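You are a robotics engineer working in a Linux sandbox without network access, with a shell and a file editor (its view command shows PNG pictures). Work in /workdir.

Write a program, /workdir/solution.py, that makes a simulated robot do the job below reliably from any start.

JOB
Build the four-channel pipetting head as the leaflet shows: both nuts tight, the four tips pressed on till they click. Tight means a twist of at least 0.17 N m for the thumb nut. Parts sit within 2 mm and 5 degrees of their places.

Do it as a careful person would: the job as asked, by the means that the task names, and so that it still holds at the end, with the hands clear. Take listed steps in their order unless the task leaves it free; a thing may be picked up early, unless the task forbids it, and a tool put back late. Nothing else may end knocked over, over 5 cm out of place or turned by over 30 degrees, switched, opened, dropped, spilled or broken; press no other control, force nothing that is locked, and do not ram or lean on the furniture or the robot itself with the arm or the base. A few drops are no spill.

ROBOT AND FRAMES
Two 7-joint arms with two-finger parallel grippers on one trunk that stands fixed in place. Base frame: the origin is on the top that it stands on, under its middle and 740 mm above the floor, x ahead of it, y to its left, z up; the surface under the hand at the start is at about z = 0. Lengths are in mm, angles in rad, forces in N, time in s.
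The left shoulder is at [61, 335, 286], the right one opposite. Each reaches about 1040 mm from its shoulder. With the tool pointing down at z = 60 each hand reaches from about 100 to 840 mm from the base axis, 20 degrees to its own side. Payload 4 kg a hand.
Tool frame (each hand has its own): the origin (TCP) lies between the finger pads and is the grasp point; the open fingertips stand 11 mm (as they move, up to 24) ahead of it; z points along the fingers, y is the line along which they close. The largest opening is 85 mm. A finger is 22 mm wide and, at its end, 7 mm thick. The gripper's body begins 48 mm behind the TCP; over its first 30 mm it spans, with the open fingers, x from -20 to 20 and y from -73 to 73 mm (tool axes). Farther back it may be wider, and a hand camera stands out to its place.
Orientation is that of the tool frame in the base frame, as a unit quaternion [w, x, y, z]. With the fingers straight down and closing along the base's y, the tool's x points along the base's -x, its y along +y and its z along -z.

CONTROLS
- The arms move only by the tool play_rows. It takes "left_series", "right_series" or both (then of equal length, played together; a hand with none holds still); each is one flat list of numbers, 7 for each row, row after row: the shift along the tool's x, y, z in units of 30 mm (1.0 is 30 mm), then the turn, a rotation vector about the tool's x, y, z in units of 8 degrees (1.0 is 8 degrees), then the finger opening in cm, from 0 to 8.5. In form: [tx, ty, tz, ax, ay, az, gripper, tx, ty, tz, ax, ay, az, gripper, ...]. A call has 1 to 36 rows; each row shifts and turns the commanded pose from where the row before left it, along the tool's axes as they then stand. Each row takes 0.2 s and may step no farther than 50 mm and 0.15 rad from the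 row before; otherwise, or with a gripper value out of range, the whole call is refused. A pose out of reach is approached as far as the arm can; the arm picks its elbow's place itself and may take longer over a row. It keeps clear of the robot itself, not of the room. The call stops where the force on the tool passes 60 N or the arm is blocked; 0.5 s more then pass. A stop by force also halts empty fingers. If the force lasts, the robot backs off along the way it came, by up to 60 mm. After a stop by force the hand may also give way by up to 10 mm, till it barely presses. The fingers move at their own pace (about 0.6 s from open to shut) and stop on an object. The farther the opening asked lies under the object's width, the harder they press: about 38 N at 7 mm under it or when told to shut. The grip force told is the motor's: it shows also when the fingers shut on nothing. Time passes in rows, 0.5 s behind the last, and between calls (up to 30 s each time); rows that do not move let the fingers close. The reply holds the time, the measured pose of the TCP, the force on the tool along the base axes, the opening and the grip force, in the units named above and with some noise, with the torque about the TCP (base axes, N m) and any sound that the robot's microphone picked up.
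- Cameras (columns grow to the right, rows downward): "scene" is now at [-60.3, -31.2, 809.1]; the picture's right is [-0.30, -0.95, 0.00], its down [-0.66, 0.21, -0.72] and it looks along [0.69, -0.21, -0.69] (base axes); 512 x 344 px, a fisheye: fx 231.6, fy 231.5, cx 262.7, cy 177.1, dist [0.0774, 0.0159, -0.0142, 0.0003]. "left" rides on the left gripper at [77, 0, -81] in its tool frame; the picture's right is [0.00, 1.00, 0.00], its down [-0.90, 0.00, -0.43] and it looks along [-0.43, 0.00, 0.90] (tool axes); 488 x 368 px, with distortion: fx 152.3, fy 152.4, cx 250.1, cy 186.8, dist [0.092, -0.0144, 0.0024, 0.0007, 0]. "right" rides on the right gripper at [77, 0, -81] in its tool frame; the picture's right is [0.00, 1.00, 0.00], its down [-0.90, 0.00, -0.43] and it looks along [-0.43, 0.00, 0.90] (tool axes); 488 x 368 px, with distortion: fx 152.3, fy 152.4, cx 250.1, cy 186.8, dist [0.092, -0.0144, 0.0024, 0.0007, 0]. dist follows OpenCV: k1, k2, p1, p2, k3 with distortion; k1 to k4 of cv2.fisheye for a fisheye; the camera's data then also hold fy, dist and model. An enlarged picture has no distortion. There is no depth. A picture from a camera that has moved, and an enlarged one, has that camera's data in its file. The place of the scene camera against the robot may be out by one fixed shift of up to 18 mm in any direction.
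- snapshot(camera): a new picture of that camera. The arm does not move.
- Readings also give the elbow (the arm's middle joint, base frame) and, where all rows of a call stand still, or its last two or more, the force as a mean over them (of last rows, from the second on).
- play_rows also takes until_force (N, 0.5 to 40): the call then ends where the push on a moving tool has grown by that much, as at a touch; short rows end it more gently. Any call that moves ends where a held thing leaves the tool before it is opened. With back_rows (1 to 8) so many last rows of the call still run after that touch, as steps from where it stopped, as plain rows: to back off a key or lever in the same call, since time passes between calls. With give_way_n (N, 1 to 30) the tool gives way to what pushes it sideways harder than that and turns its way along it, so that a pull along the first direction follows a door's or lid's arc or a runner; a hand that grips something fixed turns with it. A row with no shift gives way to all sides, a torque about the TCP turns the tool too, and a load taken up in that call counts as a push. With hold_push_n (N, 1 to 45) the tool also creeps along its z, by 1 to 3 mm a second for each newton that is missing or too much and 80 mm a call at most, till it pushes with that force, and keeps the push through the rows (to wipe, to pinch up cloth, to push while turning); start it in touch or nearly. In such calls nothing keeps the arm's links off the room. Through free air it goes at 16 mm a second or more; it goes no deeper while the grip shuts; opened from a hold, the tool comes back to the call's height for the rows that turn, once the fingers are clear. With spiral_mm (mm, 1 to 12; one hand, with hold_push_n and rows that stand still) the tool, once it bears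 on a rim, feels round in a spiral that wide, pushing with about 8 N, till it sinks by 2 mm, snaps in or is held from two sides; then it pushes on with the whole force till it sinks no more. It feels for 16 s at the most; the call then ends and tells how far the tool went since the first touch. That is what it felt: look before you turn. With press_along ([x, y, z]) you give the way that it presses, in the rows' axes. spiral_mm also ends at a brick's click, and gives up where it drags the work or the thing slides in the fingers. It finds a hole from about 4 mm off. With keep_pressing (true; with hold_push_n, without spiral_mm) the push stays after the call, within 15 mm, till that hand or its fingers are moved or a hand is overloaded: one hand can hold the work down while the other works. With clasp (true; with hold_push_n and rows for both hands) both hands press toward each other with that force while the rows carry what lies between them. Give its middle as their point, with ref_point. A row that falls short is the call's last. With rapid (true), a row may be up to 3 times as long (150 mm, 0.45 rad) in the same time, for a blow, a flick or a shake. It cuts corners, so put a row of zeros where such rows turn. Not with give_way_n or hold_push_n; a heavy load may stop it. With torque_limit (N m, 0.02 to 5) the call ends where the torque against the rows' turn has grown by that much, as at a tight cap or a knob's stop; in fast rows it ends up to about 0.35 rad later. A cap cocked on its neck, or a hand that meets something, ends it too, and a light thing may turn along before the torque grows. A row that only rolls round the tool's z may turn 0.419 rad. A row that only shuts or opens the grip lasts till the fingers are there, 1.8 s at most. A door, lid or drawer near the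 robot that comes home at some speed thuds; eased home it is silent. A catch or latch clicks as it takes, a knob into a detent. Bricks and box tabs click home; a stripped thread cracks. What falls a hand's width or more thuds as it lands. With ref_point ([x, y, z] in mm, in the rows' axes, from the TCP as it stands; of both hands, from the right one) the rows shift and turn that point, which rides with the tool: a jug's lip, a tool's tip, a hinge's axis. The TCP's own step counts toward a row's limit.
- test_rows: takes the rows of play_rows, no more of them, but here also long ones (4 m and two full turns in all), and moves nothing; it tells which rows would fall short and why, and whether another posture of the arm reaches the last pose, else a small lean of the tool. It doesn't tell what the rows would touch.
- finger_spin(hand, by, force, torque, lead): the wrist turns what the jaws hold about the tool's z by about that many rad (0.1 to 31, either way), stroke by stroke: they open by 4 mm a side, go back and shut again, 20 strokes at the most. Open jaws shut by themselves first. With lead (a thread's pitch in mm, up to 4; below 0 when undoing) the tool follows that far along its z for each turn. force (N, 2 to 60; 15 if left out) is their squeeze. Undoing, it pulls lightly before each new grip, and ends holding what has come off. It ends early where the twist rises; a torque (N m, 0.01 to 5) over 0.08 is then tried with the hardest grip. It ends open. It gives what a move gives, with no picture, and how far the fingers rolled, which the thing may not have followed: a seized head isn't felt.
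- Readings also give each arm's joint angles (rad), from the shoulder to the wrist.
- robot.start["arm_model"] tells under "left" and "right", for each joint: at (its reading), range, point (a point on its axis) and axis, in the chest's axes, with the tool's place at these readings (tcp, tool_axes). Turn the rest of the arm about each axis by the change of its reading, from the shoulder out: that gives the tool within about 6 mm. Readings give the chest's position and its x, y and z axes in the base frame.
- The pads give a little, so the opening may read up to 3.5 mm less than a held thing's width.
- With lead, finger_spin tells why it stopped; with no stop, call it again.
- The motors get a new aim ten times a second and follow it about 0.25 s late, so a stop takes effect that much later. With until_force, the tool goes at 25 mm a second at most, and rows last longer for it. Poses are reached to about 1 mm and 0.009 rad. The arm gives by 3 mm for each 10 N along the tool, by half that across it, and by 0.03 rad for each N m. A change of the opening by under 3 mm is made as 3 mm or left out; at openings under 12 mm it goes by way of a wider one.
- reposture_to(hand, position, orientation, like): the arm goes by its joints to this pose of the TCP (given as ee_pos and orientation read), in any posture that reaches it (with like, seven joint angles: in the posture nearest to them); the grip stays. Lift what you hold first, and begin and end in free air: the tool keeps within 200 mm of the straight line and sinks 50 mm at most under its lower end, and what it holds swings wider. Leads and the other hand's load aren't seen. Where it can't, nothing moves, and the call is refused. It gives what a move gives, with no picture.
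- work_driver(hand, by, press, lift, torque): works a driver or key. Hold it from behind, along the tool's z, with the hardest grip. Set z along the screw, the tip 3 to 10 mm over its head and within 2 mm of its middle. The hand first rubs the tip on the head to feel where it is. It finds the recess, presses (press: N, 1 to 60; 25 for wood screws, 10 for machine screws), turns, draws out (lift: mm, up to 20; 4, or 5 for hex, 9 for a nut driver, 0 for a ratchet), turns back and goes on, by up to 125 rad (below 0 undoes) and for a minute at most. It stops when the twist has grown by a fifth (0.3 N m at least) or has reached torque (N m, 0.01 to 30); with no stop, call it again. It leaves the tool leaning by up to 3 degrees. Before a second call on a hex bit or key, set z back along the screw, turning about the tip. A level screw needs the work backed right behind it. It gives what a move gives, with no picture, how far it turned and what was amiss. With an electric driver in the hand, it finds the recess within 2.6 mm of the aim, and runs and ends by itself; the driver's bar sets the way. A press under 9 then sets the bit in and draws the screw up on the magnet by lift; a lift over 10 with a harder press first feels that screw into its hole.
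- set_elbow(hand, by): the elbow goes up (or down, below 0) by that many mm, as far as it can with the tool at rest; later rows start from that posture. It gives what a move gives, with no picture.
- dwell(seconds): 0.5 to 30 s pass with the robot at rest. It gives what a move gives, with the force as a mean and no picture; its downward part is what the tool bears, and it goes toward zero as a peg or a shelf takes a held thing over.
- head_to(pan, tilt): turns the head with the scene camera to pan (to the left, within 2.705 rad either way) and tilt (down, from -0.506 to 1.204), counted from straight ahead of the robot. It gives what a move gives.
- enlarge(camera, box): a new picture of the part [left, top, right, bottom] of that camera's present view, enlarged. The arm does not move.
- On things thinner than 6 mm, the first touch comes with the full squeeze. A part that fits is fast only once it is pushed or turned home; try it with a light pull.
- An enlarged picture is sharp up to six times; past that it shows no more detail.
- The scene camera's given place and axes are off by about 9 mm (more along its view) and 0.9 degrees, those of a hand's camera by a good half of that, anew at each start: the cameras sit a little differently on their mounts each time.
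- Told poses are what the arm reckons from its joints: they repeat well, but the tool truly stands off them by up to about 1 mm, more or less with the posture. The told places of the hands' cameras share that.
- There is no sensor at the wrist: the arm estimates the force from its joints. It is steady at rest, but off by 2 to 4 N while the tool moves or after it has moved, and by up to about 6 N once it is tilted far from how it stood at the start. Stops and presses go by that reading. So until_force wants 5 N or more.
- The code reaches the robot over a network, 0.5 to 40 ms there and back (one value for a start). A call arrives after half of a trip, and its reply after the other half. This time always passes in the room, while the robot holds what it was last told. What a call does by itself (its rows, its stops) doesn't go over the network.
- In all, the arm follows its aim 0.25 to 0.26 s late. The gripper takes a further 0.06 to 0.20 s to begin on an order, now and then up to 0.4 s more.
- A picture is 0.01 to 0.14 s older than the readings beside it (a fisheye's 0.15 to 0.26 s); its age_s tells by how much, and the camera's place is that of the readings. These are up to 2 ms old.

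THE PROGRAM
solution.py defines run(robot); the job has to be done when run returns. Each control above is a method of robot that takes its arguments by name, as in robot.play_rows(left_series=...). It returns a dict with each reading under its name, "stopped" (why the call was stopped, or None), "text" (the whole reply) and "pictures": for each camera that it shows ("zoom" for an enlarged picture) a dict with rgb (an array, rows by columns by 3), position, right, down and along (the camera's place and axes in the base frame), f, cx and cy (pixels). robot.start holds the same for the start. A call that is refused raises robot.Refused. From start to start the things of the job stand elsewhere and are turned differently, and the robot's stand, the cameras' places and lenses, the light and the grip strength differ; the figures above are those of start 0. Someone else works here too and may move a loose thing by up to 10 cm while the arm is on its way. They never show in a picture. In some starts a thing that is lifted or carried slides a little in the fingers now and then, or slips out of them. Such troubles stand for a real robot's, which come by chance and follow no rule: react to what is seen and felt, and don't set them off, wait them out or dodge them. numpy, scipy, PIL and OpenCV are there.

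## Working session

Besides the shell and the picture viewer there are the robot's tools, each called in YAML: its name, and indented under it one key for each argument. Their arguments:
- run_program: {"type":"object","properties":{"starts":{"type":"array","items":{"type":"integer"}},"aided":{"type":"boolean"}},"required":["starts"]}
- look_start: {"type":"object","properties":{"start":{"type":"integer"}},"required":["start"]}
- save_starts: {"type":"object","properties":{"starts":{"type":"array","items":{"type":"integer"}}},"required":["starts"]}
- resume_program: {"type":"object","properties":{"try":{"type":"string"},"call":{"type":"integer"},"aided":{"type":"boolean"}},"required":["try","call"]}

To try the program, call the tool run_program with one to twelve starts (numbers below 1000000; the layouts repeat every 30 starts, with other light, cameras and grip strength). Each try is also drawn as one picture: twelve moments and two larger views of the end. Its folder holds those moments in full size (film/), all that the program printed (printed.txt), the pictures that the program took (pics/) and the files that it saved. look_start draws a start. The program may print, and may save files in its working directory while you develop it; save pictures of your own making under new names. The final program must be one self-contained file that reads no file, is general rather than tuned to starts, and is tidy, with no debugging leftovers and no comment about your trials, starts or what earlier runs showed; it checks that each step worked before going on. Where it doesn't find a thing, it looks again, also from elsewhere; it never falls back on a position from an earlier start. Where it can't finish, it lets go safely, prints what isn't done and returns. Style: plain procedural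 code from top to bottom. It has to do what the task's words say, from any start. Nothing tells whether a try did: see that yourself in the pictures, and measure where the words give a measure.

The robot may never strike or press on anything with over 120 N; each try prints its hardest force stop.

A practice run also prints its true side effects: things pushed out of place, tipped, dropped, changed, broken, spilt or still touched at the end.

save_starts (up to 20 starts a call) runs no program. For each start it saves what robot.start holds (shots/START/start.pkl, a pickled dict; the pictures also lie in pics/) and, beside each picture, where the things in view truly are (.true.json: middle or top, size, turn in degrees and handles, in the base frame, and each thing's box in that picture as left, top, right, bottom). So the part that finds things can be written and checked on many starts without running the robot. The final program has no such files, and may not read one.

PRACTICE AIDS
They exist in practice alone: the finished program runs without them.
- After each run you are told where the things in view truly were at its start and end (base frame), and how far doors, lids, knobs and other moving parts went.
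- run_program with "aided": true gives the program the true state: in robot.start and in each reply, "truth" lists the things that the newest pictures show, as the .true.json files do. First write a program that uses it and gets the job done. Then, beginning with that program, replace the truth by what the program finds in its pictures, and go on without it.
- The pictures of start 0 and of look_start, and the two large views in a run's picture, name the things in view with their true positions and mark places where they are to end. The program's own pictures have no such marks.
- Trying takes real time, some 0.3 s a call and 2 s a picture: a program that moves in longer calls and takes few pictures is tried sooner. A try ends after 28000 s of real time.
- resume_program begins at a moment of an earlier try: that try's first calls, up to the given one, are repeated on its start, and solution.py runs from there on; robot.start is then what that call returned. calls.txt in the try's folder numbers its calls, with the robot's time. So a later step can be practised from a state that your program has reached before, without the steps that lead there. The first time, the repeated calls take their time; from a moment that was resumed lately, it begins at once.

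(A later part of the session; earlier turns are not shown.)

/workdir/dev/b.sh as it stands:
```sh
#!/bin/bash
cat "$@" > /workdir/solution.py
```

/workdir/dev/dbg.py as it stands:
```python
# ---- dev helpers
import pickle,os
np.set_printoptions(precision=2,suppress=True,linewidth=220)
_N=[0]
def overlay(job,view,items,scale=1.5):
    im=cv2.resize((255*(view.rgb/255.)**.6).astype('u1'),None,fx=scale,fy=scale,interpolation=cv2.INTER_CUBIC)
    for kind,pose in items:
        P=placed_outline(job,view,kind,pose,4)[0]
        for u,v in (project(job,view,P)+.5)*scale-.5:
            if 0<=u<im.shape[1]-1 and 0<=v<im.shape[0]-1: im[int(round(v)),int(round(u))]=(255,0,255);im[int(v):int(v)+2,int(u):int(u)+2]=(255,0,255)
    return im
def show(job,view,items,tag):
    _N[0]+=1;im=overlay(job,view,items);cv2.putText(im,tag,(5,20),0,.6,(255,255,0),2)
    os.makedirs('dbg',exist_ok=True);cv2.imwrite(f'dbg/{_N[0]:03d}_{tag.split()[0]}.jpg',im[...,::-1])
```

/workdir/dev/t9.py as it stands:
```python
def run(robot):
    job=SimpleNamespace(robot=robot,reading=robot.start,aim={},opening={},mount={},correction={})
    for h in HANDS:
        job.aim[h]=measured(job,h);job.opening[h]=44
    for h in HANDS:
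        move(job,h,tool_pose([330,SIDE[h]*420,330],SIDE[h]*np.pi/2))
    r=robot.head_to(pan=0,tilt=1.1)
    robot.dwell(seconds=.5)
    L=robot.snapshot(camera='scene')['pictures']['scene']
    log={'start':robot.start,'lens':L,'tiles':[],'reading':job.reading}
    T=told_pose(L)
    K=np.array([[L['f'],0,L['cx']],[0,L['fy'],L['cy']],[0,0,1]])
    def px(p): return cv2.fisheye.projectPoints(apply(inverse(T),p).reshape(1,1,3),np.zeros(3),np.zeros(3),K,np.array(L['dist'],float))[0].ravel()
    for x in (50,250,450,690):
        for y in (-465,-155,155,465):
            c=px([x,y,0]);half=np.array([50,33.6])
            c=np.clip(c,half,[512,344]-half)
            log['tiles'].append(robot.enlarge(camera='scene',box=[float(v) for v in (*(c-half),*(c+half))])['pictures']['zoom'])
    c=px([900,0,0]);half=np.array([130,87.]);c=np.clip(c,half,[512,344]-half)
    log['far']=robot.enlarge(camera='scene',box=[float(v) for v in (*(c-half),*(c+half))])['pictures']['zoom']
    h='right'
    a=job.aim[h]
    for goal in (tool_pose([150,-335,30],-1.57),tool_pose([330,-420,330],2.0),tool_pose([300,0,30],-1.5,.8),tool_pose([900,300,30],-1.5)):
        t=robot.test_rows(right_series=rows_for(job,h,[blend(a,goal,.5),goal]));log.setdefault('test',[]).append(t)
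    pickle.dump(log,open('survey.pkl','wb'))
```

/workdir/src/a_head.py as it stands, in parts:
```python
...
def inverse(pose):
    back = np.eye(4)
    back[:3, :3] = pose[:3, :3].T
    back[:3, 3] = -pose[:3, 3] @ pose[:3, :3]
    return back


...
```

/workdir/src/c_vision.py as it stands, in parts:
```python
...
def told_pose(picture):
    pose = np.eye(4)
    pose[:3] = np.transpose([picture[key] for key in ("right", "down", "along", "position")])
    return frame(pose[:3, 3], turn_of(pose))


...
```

run_program:
  starts: [0,1,2,3,4,5,6,7,8,9]
  aided: true

```text
start 0: the program ran to its end; ended at 10 s after 26 calls; force stops 0; side effects: none; picture: runs/015_start0/film.png
truly, at the start (base frame, mm): piston middle [291.0, 253.0, 46.0], turned 83.0 degrees; seal ring middle [282.0, 45.0, 8.0], turned -56.0 degrees; cylinder middle [255.0, -422.0, 32.0], turned -51.0 degrees; piston middle [286.0, 211.0, 46.0], turned 83.0 degrees; seal ring middle [447.0, -59.0, 5.0], turned 108.0 degrees; cylinder middle [418.0, -157.0, 32.0], turned -79.0 degrees; piston middle [281.0, 169.0, 46.0], turned 83.0 degrees; cylinder middle [228.0, -55.0, 32.0], turned -164.0 degrees; piston middle [276.0, 128.0, 46.0], turned 83.0 degrees; seal ring middle [484.0, 47.0, 5.0], turned -108.0 degrees; cylinder middle [456.0, -173.0, 32.0], turned -114.0 degrees; guide plate middle [469.0, 223.0, 18.0], turned -128.0 degrees; clamp plate middle [516.0, 186.0, 18.0], turned -128.0 degrees; pipette tip middle [341.0, -235.0, 54.0], turned 95.0 degrees; pipette tip middle [345.0, -277.0, 54.0], turned 95.0 degrees; pipette tip middle [349.0, -319.0, 54.0], turned 95.0 degrees
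truly, at the end (base frame, mm): piston middle [291.0, 253.0, 46.0], turned 83.0 degrees; seal ring middle [282.0, 45.0, 8.0], turned -56.0 degrees; cylinder middle [255.0, -422.0, 32.0], turned -51.0 degrees; piston middle [286.0, 211.0, 46.0], turned 83.0 degrees; seal ring middle [447.0, -59.0, 5.0], turned 108.0 degrees; cylinder middle [418.0, -157.0, 32.0], turned -79.0 degrees; piston middle [281.0, 169.0, 46.0], turned 83.0 degrees; seal ring middle [161.0, 266.0, 5.0], turned 165.0 degrees; cylinder middle [228.0, -55.0, 32.0], turned -164.0 degrees; piston middle [276.0, 128.0, 46.0], turned 83.0 degrees; seal ring middle [484.0, 47.0, 5.0], turned -108.0 degrees; cylinder middle [456.0, -173.0, 32.0], turned -114.0 degrees; guide plate middle [469.0, 223.0, 18.0], turned -128.0 degrees; clamp plate middle [516.0, 186.0, 18.0], turned -128.0 degrees; pipette tip middle [341.0, -235.0, 54.0], turned 95.0 degrees; pipette tip middle [345.0, -277.0, 54.0], turned 95.0 degrees

start 1: the program ran to its end; ended at 10 s after 26 calls; force stops 0; side effects: none; picture: runs/015_start1/film.png
truly, at the start (base frame, mm): piston middle [274.0, 328.0, 46.0], turned 66.0 degrees; seal ring middle [634.0, 213.0, 5.0], turned 39.0 degrees; cylinder middle [449.0, 67.0, 32.0], turned 113.0 degrees; piston middle [257.0, 290.0, 46.0], turned 66.0 degrees; seal ring middle [383.0, 108.0, 8.0], turned 59.0 degrees; cylinder middle [333.0, 180.0, 32.0], turned -85.0 degrees; piston middle [240.0, 251.0, 46.0], turned 66.0 degrees; seal ring middle [530.0, 268.0, 5.0], turned 129.0 degrees; cylinder middle [392.0, -243.0, 32.0], turned -113.0 degrees; piston middle [224.0, 213.0, 46.0], turned 66.0 degrees; seal ring middle [417.0, 15.0, 5.0], turned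 130.0 degrees; cylinder middle [487.0, -136.0, 32.0], turned -96.0 degrees; guide plate middle [394.0, 301.0, 18.0], turned -115.0 degrees; clamp plate middle [449.0, 275.0, 18.0], turned -115.0 degrees; pipette tip middle [327.0, -119.0, 54.0], turned 85.0 degrees; pipette tip middle [323.0, -161.0, 54.0], turned 85.0 degrees
truly, at the end (base frame, mm): piston middle [274.0, 328.0, 46.0], turned 66.0 degrees; seal ring middle [634.0, 213.0, 5.0], turned 39.0 degrees; cylinder middle [449.0, 67.0, 32.0], turned 113.0 degrees; piston middle [257.0, 290.0, 46.0], turned 66.0 degrees; seal ring middle [383.0, 108.0, 8.0], turned 59.0 degrees; cylinder middle [333.0, 180.0, 32.0], turned -85.0 degrees; piston middle [240.0, 251.0, 46.0], turned 66.0 degrees; seal ring middle [530.0, 268.0, 5.0], turned 129.0 degrees; cylinder middle [392.0, -243.0, 32.0], turned -113.0 degrees; piston middle [224.0, 213.0, 46.0], turned 66.0 degrees; seal ring middle [417.0, 15.0, 5.0], turned 130.0 degrees; cylinder middle [487.0, -136.0, 32.0], turned -96.0 degrees; guide plate middle [394.0, 301.0, 18.0], turned -115.0 degrees; clamp plate middle [449.0, 275.0, 18.0], turned -115.0 degrees; pipette tip middle [327.0, -119.0, 54.0], turned 85.0 degrees; pipette tip middle [323.0, -161.0, 54.0], turned 85.0 degrees

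start 2: the program ran to its end; ended at 10 s after 26 calls; force stops 0; side effects: none; picture: runs/015_start2/film.png
truly, at the start (base frame, mm): piston middle [357.0, 181.0, 46.0], turned 92.0 degrees; seal ring middle [327.0, 106.0, 17.0], turned -141.0 degrees; cylinder middle [403.0, -427.0, 32.0], turned -92.0 degrees; piston middle [358.0, 139.0, 46.0], turned 92.0 degrees; seal ring middle [226.0, -119.0, 5.0], turned -1.0 degrees; cylinder middle [498.0, -273.0, 32.0], turned 45.0 degrees; piston middle [359.0, 97.0, 46.0], turned 92.0 degrees; seal ring middle [457.0, -216.0, 5.0], turned 122.0 degrees; cylinder middle [266.0, -184.0, 32.0], turned -82.0 degrees; piston middle [360.0, 55.0, 46.0], turned 92.0 degrees; cylinder middle [276.0, -513.0, 32.0], turned -102.0 degrees; guide plate middle [449.0, 89.0, 18.0], turned -97.0 degrees; clamp plate middle [509.0, 81.0, 18.0], turned -97.0 degrees; pipette tip middle [336.0, -324.0, 54.0], turned 92.0 degrees; pipette tip middle [337.0, -366.0, 54.0], turned 92.0 degrees; pipette tip middle [338.0, -408.0, 54.0], turned 92.0 degrees
truly, at the end (base frame, mm): piston middle [357.0, 181.0, 46.0], turned 92.0 degrees; seal ring middle [327.0, 106.0, 17.0], turned -141.0 degrees; cylinder middle [403.0, -427.0, 32.0], turned -92.0 degrees; piston middle [358.0, 139.0, 46.0], turned 92.0 degrees; seal ring middle [226.0, -119.0, 5.0], turned -1.0 degrees; cylinder middle [498.0, -273.0, 32.0], turned 45.0 degrees; piston middle [359.0, 97.0, 46.0], turned 92.0 degrees; seal ring middle [457.0, -216.0, 5.0], turned 122.0 degrees; cylinder middle [266.0, -184.0, 32.0], turned -82.0 degrees; piston middle [360.0, 55.0, 46.0], turned 92.0 degrees; cylinder middle [276.0, -513.0, 32.0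], turned -102.0 degrees; guide plate middle [449.0, 89.0, 18.0], turned -97.0 degrees; clamp plate middle [509.0, 81.0, 18.0], turned -97.0 degrees; pipette tip middle [336.0, -324.0, 54.0], turned 92.0 degrees; pipette tip middle [337.0, -366.0, 54.0], turned 92.0 degrees; pipette tip middle [338.0, -408.0, 54.0], turned 92.0 degrees

start 3: the program ran to its end; ended at 10 s after 26 calls; force stops 0; side effects: none; picture: runs/015_start3/film.png
truly, at the start (base frame, mm): piston middle [364.0, 297.0, 46.0], turned 88.0 degrees; seal ring middle [266.0, 59.0, 5.0], turned 7.0 degrees; cylinder middle [184.0, -14.0, 32.0], turned -49.0 degrees; piston middle [362.0, 255.0, 46.0], turned 88.0 degrees; seal ring middle [125.0, 197.0, 5.0], turned 112.0 degrees; cylinder middle [269.0, -91.0, 32.0], turned -100.0 degrees; piston middle [361.0, 213.0, 46.0], turned 88.0 degrees; seal ring middle [614.0, 128.0, 5.0], turned 130.0 degrees; cylinder middle [294.0, -29.0, 40.0], turned -59.0 degrees; piston middle [359.0, 171.0, 46.0], turned 88.0 degrees; seal ring middle [404.0, 3.0, 5.0], turned -66.0 degrees; cylinder middle [504.0, -184.0, 32.0], turned -98.0 degrees; guide plate middle [430.0, 195.0, 18.0], turned -90.0 degrees; clamp plate middle [490.0, 195.0, 18.0], turned -90.0 degrees; pipette tip middle [293.0, -268.0, 54.0], turned 64.0 degrees; pipette tip middle [274.0, -306.0, 54.0], turned 64.0 degrees
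truly, at the end (base frame, mm): piston middle [364.0, 297.0, 46.0], turned 88.0 degrees; seal ring middle [266.0, 59.0, 5.0], turned 7.0 degrees; cylinder middle [184.0, -14.0, 32.0], turned -49.0 degrees; piston middle [362.0, 255.0, 46.0], turned 88.0 degrees; seal ring middle [125.0, 197.0, 5.0], turned 112.0 degrees; cylinder middle [269.0, -91.0, 32.0], turned -100.0 degrees; piston middle [361.0, 213.0, 46.0], turned 88.0 degrees; seal ring middle [614.0, 128.0, 5.0], turned 130.0 degrees; cylinder middle [294.0, -29.0, 40.0], turned -59.0 degrees; piston middle [359.0, 171.0, 46.0], turned 88.0 degrees; seal ring middle [404.0, 3.0, 5.0], turned -66.0 degrees; cylinder middle [504.0, -184.0, 32.0], turned -98.0 degrees; guide plate middle [430.0, 195.0, 18.0], turned -90.0 degrees; clamp plate middle [490.0, 195.0, 18.0], turned -90.0 degrees; pipette tip middle [293.0, -268.0, 54.0], turned 64.0 degrees; pipette tip middle [274.0, -306.0, 54.0], turned 64.0 degrees

start 4: the program ran to its end; ended at 10 s after 26 calls; force stops 0; side effects: none; picture: runs/015_start4/film.png
truly, at the start (base frame, mm): piston middle [308.0, 256.0, 46.0], turned 83.0 degrees; seal ring middle [373.0, 3.0, 5.0], turned 32.0 degrees; cylinder middle [375.0, -352.0, 8.0], turned -84.0 degrees; piston middle [303.0, 214.0, 46.0], turned 83.0 degrees; seal ring middle [194.0, -60.0, 5.0], turned 101.0 degrees; cylinder middle [408.0, -98.0, 32.0], turned 58.0 degrees; piston middle [298.0, 173.0, 46.0], turned 83.0 degrees; seal ring middle [114.0, 209.0, 5.0], turned -75.0 degrees; cylinder middle [199.0, -298.0, 32.0], turned 100.0 degrees; piston middle [293.0, 131.0, 46.0], turned 83.0 degrees; seal ring middle [261.0, 363.0, 5.0], turned -33.0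 degrees; cylinder middle [378.0, -306.0, 32.0], turned 28.0 degrees; guide plate middle [406.0, 196.0, 18.0], turned -97.0 degrees; clamp plate middle [465.0, 189.0, 18.0], turned -97.0 degrees; pipette tip middle [304.0, -214.0, 54.0], turned 95.0 degrees; pipette tip middle [308.0, -256.0, 54.0], turned 95.0 degrees
truly, at the end (base frame, mm): piston middle [308.0, 256.0, 46.0], turned 83.0 degrees; seal ring middle [373.0, 3.0, 5.0], turned 32.0 degrees; cylinder middle [375.0, -352.0, 8.0], turned -84.0 degrees; piston middle [303.0, 214.0, 46.0], turned 83.0 degrees; seal ring middle [194.0, -60.0, 5.0], turned 101.0 degrees; cylinder middle [408.0, -98.0, 32.0], turned 58.0 degrees; piston middle [298.0, 173.0, 46.0], turned 83.0 degrees; cylinder middle [199.0, -298.0, 32.0], turned 100.0 degrees; piston middle [293.0, 131.0, 46.0], turned 83.0 degrees; seal ring middle [261.0, 363.0, 5.0], turned -33.0 degrees; cylinder middle [378.0, -306.0, 32.0], turned 28.0 degrees; guide plate middle [406.0, 196.0, 18.0], turned -97.0 degrees; clamp plate middle [465.0, 189.0, 18.0], turned -97.0 degrees; pipette tip middle [304.0, -214.0, 54.0], turned 95.0 degrees; pipette tip middle [308.0, -256.0, 54.0], turned 95.0 degrees; pipette tip middle [311.0, -298.0, 54.0], turned 95.0 degrees

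start 5: the program ran to its end; ended at 11 s after 26 calls; force stops 0; side effects: none; picture: runs/015_start5/film.png
truly, at the start (base frame, mm): piston middle [292.0, 284.0, 46.0], turned 61.0 degrees; seal ring middle [234.0, 63.0, 5.0], turned 3.0 degrees; cylinder middle [426.0, -225.0, 32.0], turned 2.0 degrees; piston middle [272.0, 247.0, 46.0], turned 61.0 degrees; seal ring middle [382.0, 210.0, 5.0], turned -60.0 degrees; cylinder middle [254.0, -225.0, 32.0], turned -157.0 degrees; piston middle [251.0, 210.0, 46.0], turned 61.0 degrees; seal ring middle [368.0, 486.0, 5.0], turned -171.0 degrees; cylinder middle [456.0, -175.0, 32.0], turned 90.0 degrees; piston middle [231.0, 173.0, 46.0], turned 61.0 degrees; seal ring middle [495.0, 130.0, 5.0], turned -17.0 degrees; cylinder middle [361.0, 39.0, 40.0], turned -108.0 degrees; guide plate middle [487.0, 310.0, 18.0], turned -104.0 degrees; clamp plate middle [545.0, 296.0, 18.0], turned -104.0 degrees; pipette tip middle [400.0, -147.0, 54.0], turned 81.0 degrees; pipette tip middle [394.0, -188.0, 54.0], turned 81.0 degrees
truly, at the end (base frame, mm): piston middle [292.0, 284.0, 46.0], turned 61.0 degrees; seal ring middle [234.0, 63.0, 5.0], turned 3.0 degrees; cylinder middle [426.0, -225.0, 32.0], turned 2.0 degrees; piston middle [272.0, 247.0, 46.0], turned 61.0 degrees; seal ring middle [382.0, 210.0, 5.0], turned -60.0 degrees; cylinder middle [254.0, -225.0, 32.0], turned -157.0 degrees; piston middle [251.0, 210.0, 46.0], turned 61.0 degrees; seal ring middle [368.0, 486.0, 5.0], turned -171.0 degrees; cylinder middle [456.0, -175.0, 32.0], turned 90.0 degrees; piston middle [231.0, 173.0, 46.0], turned 61.0 degrees; seal ring middle [495.0, 130.0, 5.0], turned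 -17.0 degrees; cylinder middle [361.0, 39.0, 40.0], turned -108.0 degrees; guide plate middle [487.0, 310.0, 18.0], turned -104.0 degrees; clamp plate middle [545.0, 296.0, 18.0], turned -104.0 degrees; pipette tip middle [400.0, -147.0, 54.0], turned 81.0 degrees; pipette tip middle [394.0, -188.0, 54.0], turned 81.0 degrees

start 6: the program ran to its end; ended at 10 s after 26 calls; force stops 0; side effects: none; picture: runs/015_start6/film.png
truly, at the start (base frame, mm): piston middle [240.0, 170.0, 46.0], turned 91.0 degrees; seal ring middle [70.0, 66.0, 5.0], turned -53.0 degrees; cylinder middle [341.0, -311.0, 32.0], turned -121.0 degrees; piston middle [241.0, 128.0, 46.0], turned 91.0 degrees; seal ring middle [256.0, 281.0, 5.0], turned -117.0 degrees; piston middle [242.0, 86.0, 46.0], turned 91.0 degrees; seal ring middle [139.0, -229.0, 5.0], turned -101.0 degrees; cylinder middle [115.0, -93.0, 32.0], turned -107.0 degrees; piston middle [243.0, 44.0, 46.0], turned 91.0 degrees; seal ring middle [100.0, -142.0, 5.0], turned -59.0 degrees; guide plate middle [334.0, 83.0, 18.0], turned -99.0 degrees; clamp plate middle [393.0, 73.0, 18.0], turned -99.0 degrees; pipette tip middle [248.0, -315.0, 54.0], turned 106.0 degrees; pipette tip middle [260.0, -355.0, 54.0], turned 106.0 degrees; pipette tip middle [272.0, -395.0, 54.0], turned 106.0 degrees; pipette tip middle [283.0, -436.0, 54.0], turned 106.0 degrees
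truly, at the end (base frame, mm): piston middle [240.0, 170.0, 46.0], turned 91.0 degrees; seal ring middle [70.0, 66.0, 5.0], turned -53.0 degrees; cylinder middle [341.0, -311.0, 32.0], turned -121.0 degrees; piston middle [241.0, 128.0, 46.0], turned 91.0 degrees; seal ring middle [256.0, 281.0, 5.0], turned -117.0 degrees; cylinder middle [109.0, -445.0, 32.0], turned -68.0 degrees; piston middle [242.0, 86.0, 46.0], turned 91.0 degrees; seal ring middle [139.0, -229.0, 5.0], turned -101.0 degrees; cylinder middle [115.0, -93.0, 32.0], turned -107.0 degrees; piston middle [243.0, 44.0, 46.0], turned 91.0 degrees; seal ring middle [100.0, -142.0, 5.0], turned -59.0 degrees; cylinder middle [200.0, -526.0, 32.0], turned 34.0 degrees; guide plate middle [334.0, 83.0, 18.0], turned -99.0 degrees; clamp plate middle [393.0, 73.0, 18.0], turned -99.0 degrees; pipette tip middle [248.0, -315.0, 54.0], turned 106.0 degrees; pipette tip middle [260.0, -355.0, 54.0], turned 106.0 degrees

start 7: the program ran to its end; ended at 11 s after 26 calls; force stops 0; side effects: none; picture: runs/015_start7/film.png
truly, at the start (base frame, mm): cylinder middle [331.0, -212.0, 32.0], turned 43.0 degrees; piston middle [163.0, 45.0, 46.0], turned 78.0 degrees; seal ring middle [376.0, -38.0, 5.0], turned 83.0 degrees; cylinder middle [373.0, -212.0, 32.0], turned -128.0 degrees; piston middle [154.0, 4.0, 46.0], turned 78.0 degrees; cylinder middle [282.0, -104.0, 32.0], turned 147.0 degrees; piston middle [145.0, -37.0, 46.0], turned 78.0 degrees; seal ring middle [322.0, -143.0, 5.0], turned 130.0 degrees; cylinder middle [375.0, -328.0, 32.0], turned -80.0 degrees; guide plate middle [304.0, 87.0, 18.0], turned -55.0 degrees; clamp plate middle [354.0, 121.0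, 18.0], turned -55.0 degrees; pipette tip middle [272.0, -356.0, 54.0], turned 77.0 degrees; pipette tip middle [262.0, -396.0, 54.0], turned 77.0 degrees; pipette tip middle [252.0, -437.0, 54.0], turned 77.0 degrees; pipette tip middle [242.0, -478.0, 54.0], turned 77.0 degrees; thumb nut middle [329.0, -47.0, 7.0], turned 70.0 degrees
truly, at the end (base frame, mm): piston middle [172.0, 86.0, 46.0], turned 78.0 degrees; cylinder middle [331.0, -212.0, 32.0], turned 43.0 degrees; piston middle [163.0, 45.0, 46.0], turned 78.0 degrees; seal ring middle [376.0, -38.0, 5.0], turned 83.0 degrees; cylinder middle [373.0, -212.0, 32.0], turned -128.0 degrees; piston middle [154.0, 4.0, 46.0], turned 78.0 degrees; seal ring middle [120.0, -234.0, 5.0], turned -142.0 degrees; cylinder middle [282.0, -104.0, 32.0], turned 147.0 degrees; piston middle [145.0, -37.0, 46.0], turned 78.0 degrees; seal ring middle [322.0, -143.0, 5.0], turned 130.0 degrees; cylinder middle [375.0, -328.0, 32.0], turned -80.0 degrees; guide plate middle [304.0, 87.0, 18.0], turned -55.0 degrees; clamp plate middle [354.0, 121.0, 18.0], turned -55.0 degrees; pipette tip middle [272.0, -356.0, 54.0], turned 77.0 degrees; pipette tip middle [262.0, -396.0, 54.0], turned 77.0 degrees; pipette tip middle [252.0, -437.0, 54.0], turned 77.0 degrees

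start 8: the program ran to its end; ended at 11 s after 26 calls; force stops 0; side effects: none; picture: runs/015_start8/film.png
truly, at the start (base frame, mm): piston middle [258.0, 300.0, 46.0], turned 96.0 degrees; seal ring middle [145.0, 176.0, 5.0], turned 153.0 degrees; cylinder middle [336.0, 44.0, 32.0], turned 1.0 degrees; piston middle [262.0, 258.0, 46.0], turned 96.0 degrees; seal ring middle [407.0, 49.0, 5.0], turned -115.0 degrees; cylinder middle [173.0, -92.0, 32.0], turned -85.0 degrees; piston middle [266.0, 216.0, 46.0], turned 96.0 degrees; seal ring middle [250.0, 23.0, 13.0], turned 101.0 degrees; cylinder middle [200.0, -10.0, 32.0], turned -32.0 degrees; piston middle [270.0, 174.0, 46.0], turned 96.0 degrees; seal ring middle [338.0, 338.0, 5.0], turned -127.0 degrees; cylinder middle [219.0, -357.0, 32.0], turned -166.0 degrees; guide plate middle [402.0, 276.0, 18.0], turned -108.0 degrees; clamp plate middle [459.0, 257.0, 18.0], turned -108.0 degrees; pipette tip middle [223.0, -170.0, 54.0], turned 83.0 degrees; pipette tip middle [218.0, -212.0, 54.0], turned 83.0 degrees
truly, at the end (base frame, mm): piston middle [258.0, 300.0, 46.0], turned 96.0 degrees; seal ring middle [145.0, 176.0, 5.0], turned 153.0 degrees; cylinder middle [336.0, 44.0, 32.0], turned 1.0 degrees; piston middle [262.0, 258.0, 46.0], turned 96.0 degrees; seal ring middle [407.0, 49.0, 5.0], turned -115.0 degrees; cylinder middle [173.0, -92.0, 32.0], turned -85.0 degrees; piston middle [266.0, 216.0, 46.0], turned 96.0 degrees; seal ring middle [250.0, 23.0, 13.0], turned 101.0 degrees; cylinder middle [200.0, -10.0, 32.0], turned -32.0 degrees; piston middle [270.0, 174.0, 46.0], turned 96.0 degrees; seal ring middle [338.0, 338.0, 5.0], turned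 -127.0 degrees; cylinder middle [219.0, -357.0, 32.0], turned -166.0 degrees; guide plate middle [402.0, 276.0, 18.0], turned -108.0 degrees; clamp plate middle [459.0, 257.0, 18.0], turned -108.0 degrees; pipette tip middle [223.0, -170.0, 54.0], turned 83.0 degrees; pipette tip middle [218.0, -212.0, 54.0], turned 83.0 degrees

start 9: the program ran to its end; ended at 10 s after 26 calls; force stops 0; side effects: none; picture: runs/015_start9/film.png
truly, at the start (base frame, mm): piston middle [221.0, 163.0, 46.0], turned 93.0 degrees; seal ring middle [379.0, -71.0, 5.0], turned -163.0 degrees; cylinder middle [382.0, -354.0, 32.0], turned -24.0 degrees; piston middle [224.0, 121.0, 46.0], turned 93.0 degrees; seal ring middle [18.0, -87.0, 5.0], turned -155.0 degrees; cylinder middle [411.0, -166.0, 32.0], turned 120.0 degrees; piston middle [226.0, 79.0, 46.0], turned 93.0 degrees; seal ring middle [197.0, -48.0, 5.0], turned 14.0 degrees; cylinder middle [345.0, -162.0, 32.0], turned 2.0 degrees; piston middle [228.0, 37.0, 46.0], turned 93.0 degrees; seal ring middle [360.0, -112.0, 5.0], turned -154.0 degrees; cylinder middle [205.0, -273.0, 32.0], turned 166.0 degrees; guide plate middle [459.0, 73.0, 18.0], turned -89.0 degrees; clamp plate middle [519.0, 74.0, 18.0], turned -89.0 degrees; pipette tip middle [289.0, -326.0, 54.0], turned 98.0 degrees; pipette tip middle [294.0, -368.0, 54.0], turned 98.0 degrees
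truly, at the end (base frame, mm): piston middle [221.0, 163.0, 46.0], turned 93.0 degrees; seal ring middle [379.0, -71.0, 5.0], turned -163.0 degrees; cylinder middle [382.0, -354.0, 32.0], turned -24.0 degrees; piston middle [224.0, 121.0, 46.0], turned 93.0 degrees; cylinder middle [411.0, -166.0, 32.0], turned 120.0 degrees; piston middle [226.0, 79.0, 46.0], turned 93.0 degrees; seal ring middle [197.0, -48.0, 5.0], turned 14.0 degrees; cylinder middle [345.0, -162.0, 32.0], turned 2.0 degrees; piston middle [228.0, 37.0, 46.0], turned 93.0 degrees; seal ring middle [360.0, -112.0, 5.0], turned -154.0 degrees; cylinder middle [205.0, -273.0, 32.0], turned 166.0 degrees; guide plate middle [459.0, 73.0, 18.0], turned -89.0 degrees; clamp plate middle [519.0, 74.0, 18.0], turned -89.0 degrees; pipette tip middle [289.0, -326.0, 54.0], turned 98.0 degrees; pipette tip middle [294.0, -368.0, 54.0], turned 98.0 degrees; pipette tip middle [300.0, -410.0, 54.0], turned 98.0 degrees
```

```bash
cd /workdir; ls -la --time-style=full-iso runs/*/survey.pkl
```

```text
-rw-r--r-- 1 agent agent 15531554 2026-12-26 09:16:58.976634972 +0000 runs/015_start0/survey.pkl
-rw-r--r-- 1 agent agent 15531540 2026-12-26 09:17:24.072247937 +0000 runs/015_start1/survey.pkl
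-rw-r--r-- 1 agent agent 15532164 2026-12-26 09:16:16.796245100 +0000 runs/015_start2/survey.pkl
-rw-r--r-- 1 agent agent 15531531 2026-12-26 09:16:59.504246901 +0000 runs/015_start3/survey.pkl
-rw-r--r-- 1 agent agent 15531544 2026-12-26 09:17:25.332247990 +0000 runs/015_start4/survey.pkl
-rw-r--r-- 1 agent agent 15531536 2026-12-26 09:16:59.100246884 +0000 runs/015_start5/survey.pkl
-rw-r--r-- 1 agent agent 15531581 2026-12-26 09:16:20.344245249 +0000 runs/015_start6/survey.pkl
-rw-r--r-- 1 agent agent 15532175 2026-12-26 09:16:58.304246850 +0000 runs/015_start7/survey.pkl
-rw-r--r-- 1 agent agent 15531524 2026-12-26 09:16:20.777304290 +0000 runs/015_start8/survey.pkl
-rw-r--r-- 1 agent agent 15531542 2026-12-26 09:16:18.556245174 +0000 runs/015_start9/survey.pkl
```

```bash
cd /workdir && cat > dev/mos.py <<'E'
exec(open('/workdir/src/a_head.py').read());exec(open('/workdir/src/b_motion.py').read());exec(open('/workdir/src/c_vision.py').read())
import pickle,sys,glob
def mosaic(tiles,scale=0.75,x=(-40,800),y=(-640,640)):
    eye=np.array(tiles[0]['position'],float)
    told=np.eye(4);told[:3,:3]=[[0,-1,0],[-1,0,0],[0,0,-1]];told[:3,3]=eye
    f=eye[2]/scale;centre=np.array([y[1]-eye[1],x[1]-eye[0]])/scale
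    size=(int((y[1]-y[0])/scale),int((x[1]-x[0])/scale))
    K=np.array([[f,0,centre[0]],[0,f,centre[1]],[0,0,1]])
    tot=np.zeros((size[1],size[0],3),'f4');wt=np.zeros((size[1],size[0]),'f4')
    for t in tiles:
        H=K@(inverse(told)@told_pose(t))[:3,:3]@np.linalg.inv([[t['f'],0,t['cx']],[0,t['f'],t['cy']],[0,0,1]])
        h,w=t['rgb'].shape[:2]
        m=np.outer(np.minimum(np.arange(h),np.arange(h)[::-1]),np.minimum(np.arange(w),np.arange(w)[::-1])).astype('f4')**2
        m=cv2.warpPerspective(m,H,size)
        tot+=m[...,None]*cv2.warpPerspective(t['rgb'],H,size,flags=cv2.INTER_CUBIC,borderMode=cv2.BORDER_REPLICATE);wt+=m
    return (tot/np.maximum(wt,1e-6)[...,None]).clip(0,255).astype('u1'),told,f,centre
if __name__=='__main__':
    for p in sys.argv[1:]:
        L=pickle.load(open(p+'/survey.pkl','rb'))
        im=mosaic(L['tiles'])[0]
        cv2.imwrite('/workdir/pics/mos_'+p.split('start')[-1]+'.png',im[...,::-1])
E
python3 dev/mos.py runs/015_start* && python3 - <<'E'
import pickle
L=pickle.load(open('/workdir/runs/015_start0/survey.pkl','rb'))
for t in L['test']: print({k:v for k,v in t.items()})
print([(round(t['f']),round(t['cx']),round(t['cy']),t['rgb'].shape) for t in L['tiles']]); print({k:v for k,v in L['lens'].items() if k!='rgb'})
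E
```

```text
{'stopped': None, 'text': 'right hand would fall short: row 2 (row 2: joint 4 at its end (1 is at the shoulder); short by 141.0 mm and 0.0 rad; no clear posture reaches the last pose from here)', 'right hand would fall short': 'row 2 (row 2: joint 4 at its end (1 is at the shoulder); short by 141.0 mm and 0.0 rad; no clear posture reaches the last pose from here)', 'truth': [{'name': 'piston', 'centre': [291.0, 253.0, 46.0], 'size': [14.0, 14.0, 83.0], 'yaw': 83.0, 'tilt': 0, 'foot_top_z': [4.0, 87.0]}, {'name': 'seal ring', 'centre': [282.0, 45.0, 8.0], 'size': [16.0, 15.0, 9.0], 'yaw': -56.0, 'tilt': 36, 'foot_top_z': [-2.0, 18.0]}, {'name': 'cylinder', 'centre': [255.0, -422.0, 32.0], 'size': [16.0, 16.0, 63.0], 'yaw': -51.0, 'tilt': 0, 'foot_top_z': [0.0, 63.0]}, {'name': 'piston', 'centre': [286.0, 211.0, 46.0], 'size': [14.0, 14.0, 83.0], 'yaw': 83.0, 'tilt': 0, 'foot_top_z': [4.0, 87.0]}, {'name': 'seal ring', 'centre': [447.0, -59.0, 5.0], 'size': [16.0, 15.0, 9.0], 'yaw': 108.0, 'tilt': 0, 'foot_top_z': [0.0, 9.0]}, {'name': 'cylinder', 'centre': [418.0, -157.0, 32.0], 'size': [16.0, 16.0, 63.0], 'yaw': -79.0, 'tilt': 0, 'foot_top_z': [0.0, 63.0]}, {'name': 'piston', 'centre': [281.0, 169.0, 46.0], 'size': [14.0, 14.0, 83.0], 'yaw': 83.0, 'tilt': 0, 'foot_top_z': [4.0, 87.0]}, {'name': 'seal ring', 'centre': [161.0, 266.0, 5.0], 'size': [16.0, 15.0, 9.0], 'yaw': 165.0, 'tilt': 0, 'foot_top_z': [0.0, 9.0]}, {'name': 'cylinder', 'centre': [228.0, -55.0, 32.0], 'size': [16.0, 16.0, 63.0], 'yaw': -164.0, 'tilt': 0, 'foot_top_z': [0.0, 63.0]}, {'name': 'piston', 'centre': [276.0, 128.0, 46.0], 'size': [14.0, 14.0, 83.0], 'yaw': 83.0, 'tilt': 0, 'foot_top_z': [4.0, 87.0]}, {'name': 'seal ring', 'centre': [484.0, 47.0, 5.0], 'size': [16.0, 15.0, 9.0], 'yaw':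 -108.0, 'tilt': 0, 'foot_top_z': [0.0, 9.0]}, {'name': 'cylinder', 'centre': [456.0, -173.0, 32.0], 'size': [16.0, 16.0, 63.0], 'yaw': -114.0, 'tilt': 0, 'foot_top_z': [0.0, 63.0]}, {'name': 'guide plate', 'centre': [469.0, 223.0, 18.0], 'size': [184.0, 30.0, 8.0], 'yaw': -128.0, 'tilt': 0, 'foot_top_z': [14.0, 22.0]}, {'name': 'clamp plate', 'centre': [516.0, 186.0, 18.0], 'size': [184.0, 30.0, 8.0], 'yaw': -128.0, 'tilt': 0, 'foot_top_z': [14.0, 22.0]}, {'name': 'pipette tip', 'centre': [341.0, -235.0, 54.0], 'size': [13.0, 12.0, 84.0], 'yaw': 95.0, 'tilt': 0, 'foot_top_z': [12.0, 96.0]}, {'name': 'pipette tip', 'centre': [345.0, -277.0, 54.0], 'size': [13.0, 12.0, 84.0], 'yaw': 95.0, 'tilt': 0, 'foot_top_z': [12.0, 96.0]}], 'pictures': {}}
{'stopped': None, 'text': 'every row is in reach', 'every row is in reach': '', 'truth': [{'name': 'piston', 'centre': [291.0, 253.0, 46.0], 'size': [14.0, 14.0, 83.0], 'yaw': 83.0, 'tilt': 0, 'foot_top_z': [4.0, 87.0]}, {'name': 'seal ring', 'centre': [282.0, 45.0, 8.0], 'size': [16.0, 15.0, 9.0], 'yaw': -56.0, 'tilt': 36, 'foot_top_z': [-2.0, 18.0]}, {'name': 'cylinder', 'centre': [255.0, -422.0, 32.0], 'size': [16.0, 16.0, 63.0], 'yaw': -51.0, 'tilt': 0, 'foot_top_z': [0.0, 63.0]}, {'name': 'piston', 'centre': [286.0, 211.0, 46.0], 'size': [14.0, 14.0, 83.0], 'yaw': 83.0, 'tilt': 0, 'foot_top_z': [4.0, 87.0]}, {'name': 'seal ring', 'centre': [447.0, -59.0, 5.0], 'size': [16.0, 15.0, 9.0], 'yaw': 108.0, 'tilt': 0, 'foot_top_z': [0.0, 9.0]}, {'name': 'cylinder', 'centre': [418.0, -157.0, 32.0], 'size': [16.0, 16.0, 63.0], 'yaw': -79.0, 'tilt': 0, 'foot_top_z': [0.0, 63.0]}, {'name': 'piston', 'centre': [281.0, 169.0, 46.0], 'size': [14.0, 14.0, 83.0], 'yaw': 83.0, 'tilt': 0, 'foot_top_z': [4.0, 87.0]}, {'name': 'seal ring', 'centre':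 [161.0, 266.0, 5.0], 'size': [16.0, 15.0, 9.0], 'yaw': 165.0, 'tilt': 0, 'foot_top_z': [0.0, 9.0]}, {'name': 'cylinder', 'centre': [228.0, -55.0, 32.0], 'size': [16.0, 16.0, 63.0], 'yaw': -164.0, 'tilt': 0, 'foot_top_z': [0.0, 63.0]}, {'name': 'piston', 'centre': [276.0, 128.0, 46.0], 'size': [14.0, 14.0, 83.0], 'yaw': 83.0, 'tilt': 0, 'foot_top_z': [4.0, 87.0]}, {'name': 'seal ring', 'centre': [484.0, 47.0, 5.0], 'size': [16.0, 15.0, 9.0], 'yaw': -108.0, 'tilt': 0, 'foot_top_z': [0.0, 9.0]}, {'name': 'cylinder', 'centre': [456.0, -173.0, 32.0], 'size': [16.0, 16.0, 63.0], 'yaw': -114.0, 'tilt': 0, 'foot_top_z': [0.0, 63.0]}, {'name': 'guide plate', 'centre': [469.0, 223.0, 18.0], 'size': [184.0, 30.0, 8.0], 'yaw': -128.0, 'tilt': 0, 'foot_top_z': [14.0, 22.0]}, {'name': 'clamp plate', 'centre': [516.0, 186.0, 18.0], 'size': [184.0, 30.0, 8.0], 'yaw': -128.0, 'tilt': 0, 'foot_top_z': [14.0, 22.0]}, {'name': 'pipette tip', 'centre': [341.0, -235.0, 54.0], 'size': [13.0, 12.0, 84.0], 'yaw': 95.0, 'tilt': 0, 'foot_top_z': [12.0, 96.0]}, {'name': 'pipette tip', 'centre': [345.0, -277.0, 54.0], 'size': [13.0, 12.0, 84.0], 'yaw': 95.0, 'tilt': 0, 'foot_top_z': [12.0, 96.0]}], 'pictures': {}}
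{'stopped': None, 'text': 'every row is in reach', 'every row is in reach': '', 'truth': [{'name': 'piston', 'centre': [291.0, 253.0, 46.0], 'size': [14.0, 14.0, 83.0], 'yaw': 83.0, 'tilt': 0, 'foot_top_z': [4.0, 87.0]}, {'name': 'seal ring', 'centre': [282.0, 45.0, 8.0], 'size': [16.0, 15.0, 9.0], 'yaw': -56.0, 'tilt': 36, 'foot_top_z': [-2.0, 18.0]}, {'name': 'cylinder', 'centre': [255.0, -422.0, 32.0], 'size': [16.0, 16.0, 63.0], 'yaw': -51.0, 'tilt': 0, 'foot_top_z': [0.0, 63.0]}, {'name': 'piston', 'centre': [286.0, 211.0, 46.0], 'size': [14.0, 14.0, 83.0], 'yaw': 83.0, 'tilt': 0, 'foot_top_z': [4.0, 87.0]}, {'name': 'seal ring', 'centre': [447.0, -59.0, 5.0], 'size': [16.0, 15.0, 9.0], 'yaw': 108.0, 'tilt': 0, 'foot_top_z': [0.0, 9.0]}, {'name': 'cylinder', 'centre': [418.0, -157.0, 32.0], 'size': [16.0, 16.0, 63.0], 'yaw': -79.0, 'tilt': 0, 'foot_top_z': [0.0, 63.0]}, {'name': 'piston', 'centre': [281.0, 169.0, 46.0], 'size': [14.0, 14.0, 83.0], 'yaw': 83.0, 'tilt': 0, 'foot_top_z': [4.0, 87.0]}, {'name': 'seal ring', 'centre': [161.0, 266.0, 5.0], 'size': [16.0, 15.0, 9.0], 'yaw': 165.0, 'tilt': 0, 'foot_top_z': [0.0, 9.0]}, {'name': 'cylinder', 'centre': [228.0, -55.0, 32.0], 'size': [16.0, 16.0, 63.0], 'yaw': -164.0, 'tilt': 0, 'foot_top_z': [0.0, 63.0]}, {'name': 'piston', 'centre': [276.0, 128.0, 46.0], 'size': [14.0, 14.0, 83.0], 'yaw': 83.0, 'tilt': 0, 'foot_top_z': [4.0, 87.0]}, {'name': 'seal ring', 'centre': [484.0, 47.0, 5.0], 'size': [16.0, 15.0, 9.0], 'yaw': -108.0, 'tilt': 0, 'foot_top_z': [0.0, 9.0]}, {'name': 'cylinder', 'centre': [456.0, -173.0, 32.0], 'size': [16.0, 16.0, 63.0], 'yaw': -114.0, 'tilt': 0, 'foot_top_z': [0.0, 63.0]}, {'name': 'guide plate', 'centre': [469.0, 223.0, 18.0], 'size': [184.0, 30.0, 8.0], 'yaw': -128.0, 'tilt': 0, 'foot_top_z':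 [14.0, 22.0]}, {'name': 'clamp plate', 'centre': [516.0, 186.0, 18.0], 'size': [184.0, 30.0, 8.0], 'yaw': -128.0, 'tilt': 0, 'foot_top_z': [14.0, 22.0]}, {'name': 'pipette tip', 'centre': [341.0, -235.0, 54.0], 'size': [13.0, 12.0, 84.0], 'yaw': 95.0, 'tilt': 0, 'foot_top_z': [12.0, 96.0]}, {'name': 'pipette tip', 'centre': [345.0, -277.0, 54.0], 'size': [13.0, 12.0, 84.0], 'yaw': 95.0, 'tilt': 0, 'foot_top_z': [12.0, 96.0]}], 'pictures': {}}
{'stopped': None, 'text': 'right hand would fall short: row 2 (row 2: joint 4 at its end (1 is at the shoulder); short by 368.0 mm and 0.017 rad; no clear posture reaches the last pose from here)', 'right hand would fall short': 'row 2 (row 2: joint 4 at its end (1 is at the shoulder); short by 368.0 mm and 0.017 rad; no clear posture reaches the last pose from here)', 'truth': [{'name': 'piston', 'centre': [291.0, 253.0, 46.0], 'size': [14.0, 14.0, 83.0], 'yaw': 83.0, 'tilt': 0, 'foot_top_z': [4.0, 87.0]}, {'name': 'seal ring', 'centre': [282.0, 45.0, 8.0], 'size': [16.0, 15.0, 9.0], 'yaw': -56.0, 'tilt': 36, 'foot_top_z': [-2.0, 18.0]}, {'name': 'cylinder', 'centre': [255.0, -422.0, 32.0], 'size': [16.0, 16.0, 63.0], 'yaw': -51.0, 'tilt': 0, 'foot_top_z': [0.0, 63.0]}, {'name': 'piston', 'centre': [286.0, 211.0, 46.0], 'size': [14.0, 14.0, 83.0], 'yaw': 83.0, 'tilt': 0, 'foot_top_z': [4.0, 87.0]}, {'name': 'seal ring', 'centre': [447.0, -59.0, 5.0], 'size': [16.0, 15.0, 9.0], 'yaw': 108.0, 'tilt': 0, 'foot_top_z': [0.0, 9.0]}, {'name': 'cylinder', 'centre': [418.0, -157.0, 32.0], 'size': [16.0, 16.0, 63.0], 'yaw': -79.0, 'tilt': 0, 'foot_top_z': [0.0, 63.0]}, {'name': 'piston', 'centre': [281.0, 169.0, 46.0], 'size': [14.0, 14.0, 83.0], 'yaw': 83.0, 'tilt': 0, 'foot_top_z': [4.0, 87.0]}, {'name': 'seal ring', 'centre': [161.0, 266.0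, 5.0], 'size': [16.0, 15.0, 9.0], 'yaw': 165.0, 'tilt': 0, 'foot_top_z': [0.0, 9.0]}, {'name': 'cylinder', 'centre': [228.0, -55.0, 32.0], 'size': [16.0, 16.0, 63.0], 'yaw': -164.0, 'tilt': 0, 'foot_top_z': [0.0, 63.0]}, {'name': 'piston', 'centre': [276.0, 128.0, 46.0], 'size': [14.0, 14.0, 83.0], 'yaw': 83.0, 'tilt': 0, 'foot_top_z': [4.0, 87.0]}, {'name': 'seal ring', 'centre': [484.0, 47.0, 5.0], 'size': [16.0, 15.0, 9.0], 'yaw': -108.0, 'tilt': 0, 'foot_top_z': [0.0, 9.0]}, {'name': 'cylinder', 'centre': [456.0, -173.0, 32.0], 'size': [16.0, 16.0, 63.0], 'yaw': -114.0, 'tilt': 0, 'foot_top_z': [0.0, 63.0]}, {'name': 'guide plate', 'centre': [469.0, 223.0, 18.0], 'size': [184.0, 30.0, 8.0], 'yaw': -128.0, 'tilt': 0, 'foot_top_z': [14.0, 22.0]}, {'name': 'clamp plate', 'centre': [516.0, 186.0, 18.0], 'size': [184.0, 30.0, 8.0], 'yaw': -128.0, 'tilt': 0, 'foot_top_z': [14.0, 22.0]}, {'name': 'pipette tip', 'centre': [341.0, -235.0, 54.0], 'size': [13.0, 12.0, 84.0], 'yaw': 95.0, 'tilt': 0, 'foot_top_z': [12.0, 96.0]}, {'name': 'pipette tip', 'centre': [345.0, -277.0, 54.0], 'size': [13.0, 12.0, 84.0], 'yaw': 95.0, 'tilt': 0, 'foot_top_z': [12.0, 96.0]}], 'pictures': {}}
[(834, -294, -27, (512, 512, 3)), (1075, 19, -96, (512, 512, 3)), (1075, 492, -96, (512, 512, 3)), (835, 806, -26, (512, 512, 3)), (930, -283, 185, (512, 512, 3)), (1128, 39, 174, (512, 512, 3)), (1128, 473, 174, (512, 512, 3)), (930, 794, 186, (512, 512, 3)), (954, -244, 389, (512, 512, 3)), (1124, 60, 407, (512, 512, 3)), (1126, 452, 408, (512, 512, 3)), (955, 756, 390, (512, 512, 3)), (944, -191, 576, (512, 512, 3)), (1089, 83, 617, (512, 512, 3)), (1090, 429, 618, (512, 512, 3)), (944, 703, 576, (512, 512, 3))]
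{'position': array([-82.7,   0. , 778.7]), 'right': array([ 2.e-04, -1.e+00,  0.e+00]), 'down': array([-8.904e-01, -2.000e-04, -4.551e-01]), 'along': array([ 4.551e-01,  1.000e-04, -8.904e-01]), 'f': 231.6, 'cx': 262.7, 'cy': 177.1, 'fy': 231.5, 'dist': array([ 0.0774,  0.0159, -0.0142,  0.0003]), 'model': 'fisheye', 'age_s': 0.249}
```

View /workdir/pics/mos_0.png

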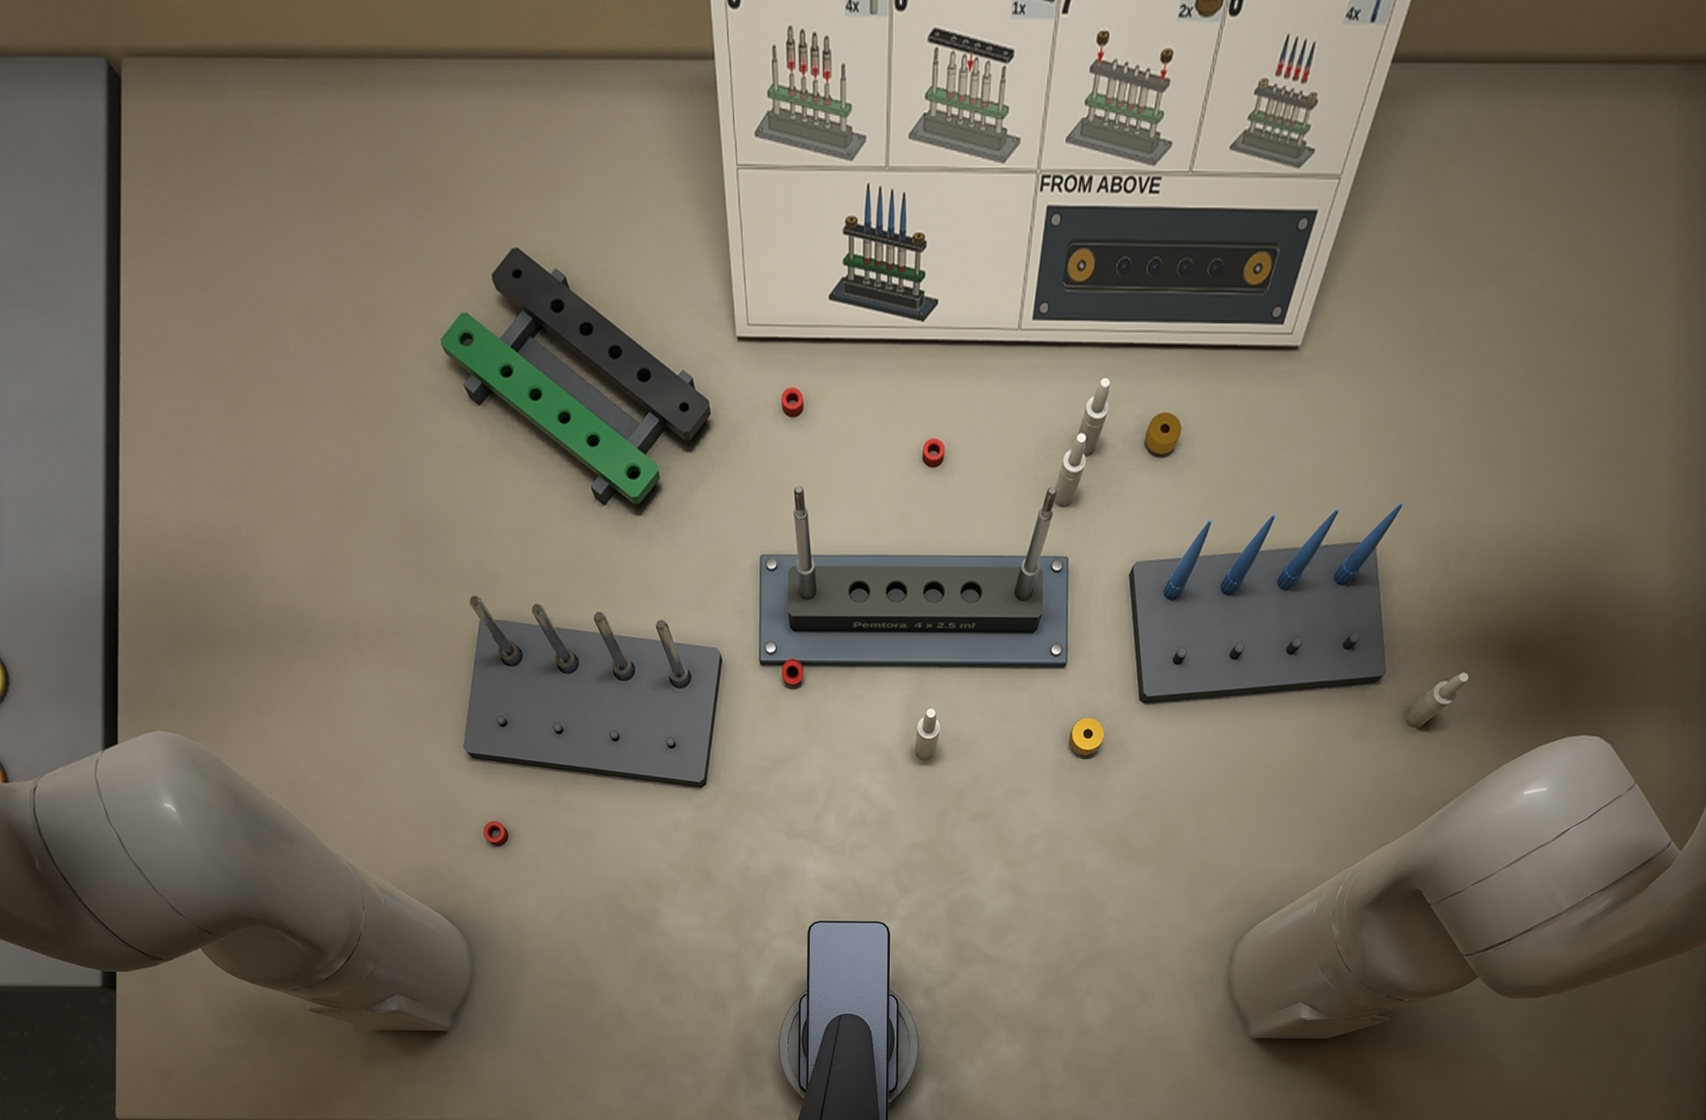

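```bash
cd /workdir
python3 - <<'E'
s=open('/workdir/dev/t9.py').read()
s=s[:s.index("    h='right'")]+"    log['truth']=r.get('truth');pickle.dump(log,open('survey.pkl','wb'))\n"
open('/workdir/dev/t9.py','w').write(s)
E
dev/b.sh src/a_head.py src/b_motion.py src/c_vision.py dev/dbg.py dev/t9.py; python3 dev/mont.py pics/m.png 3 0.38 pics/mos_{1,2,3,4,5,6,7,8,9}.png
```

```text
(no output)
```

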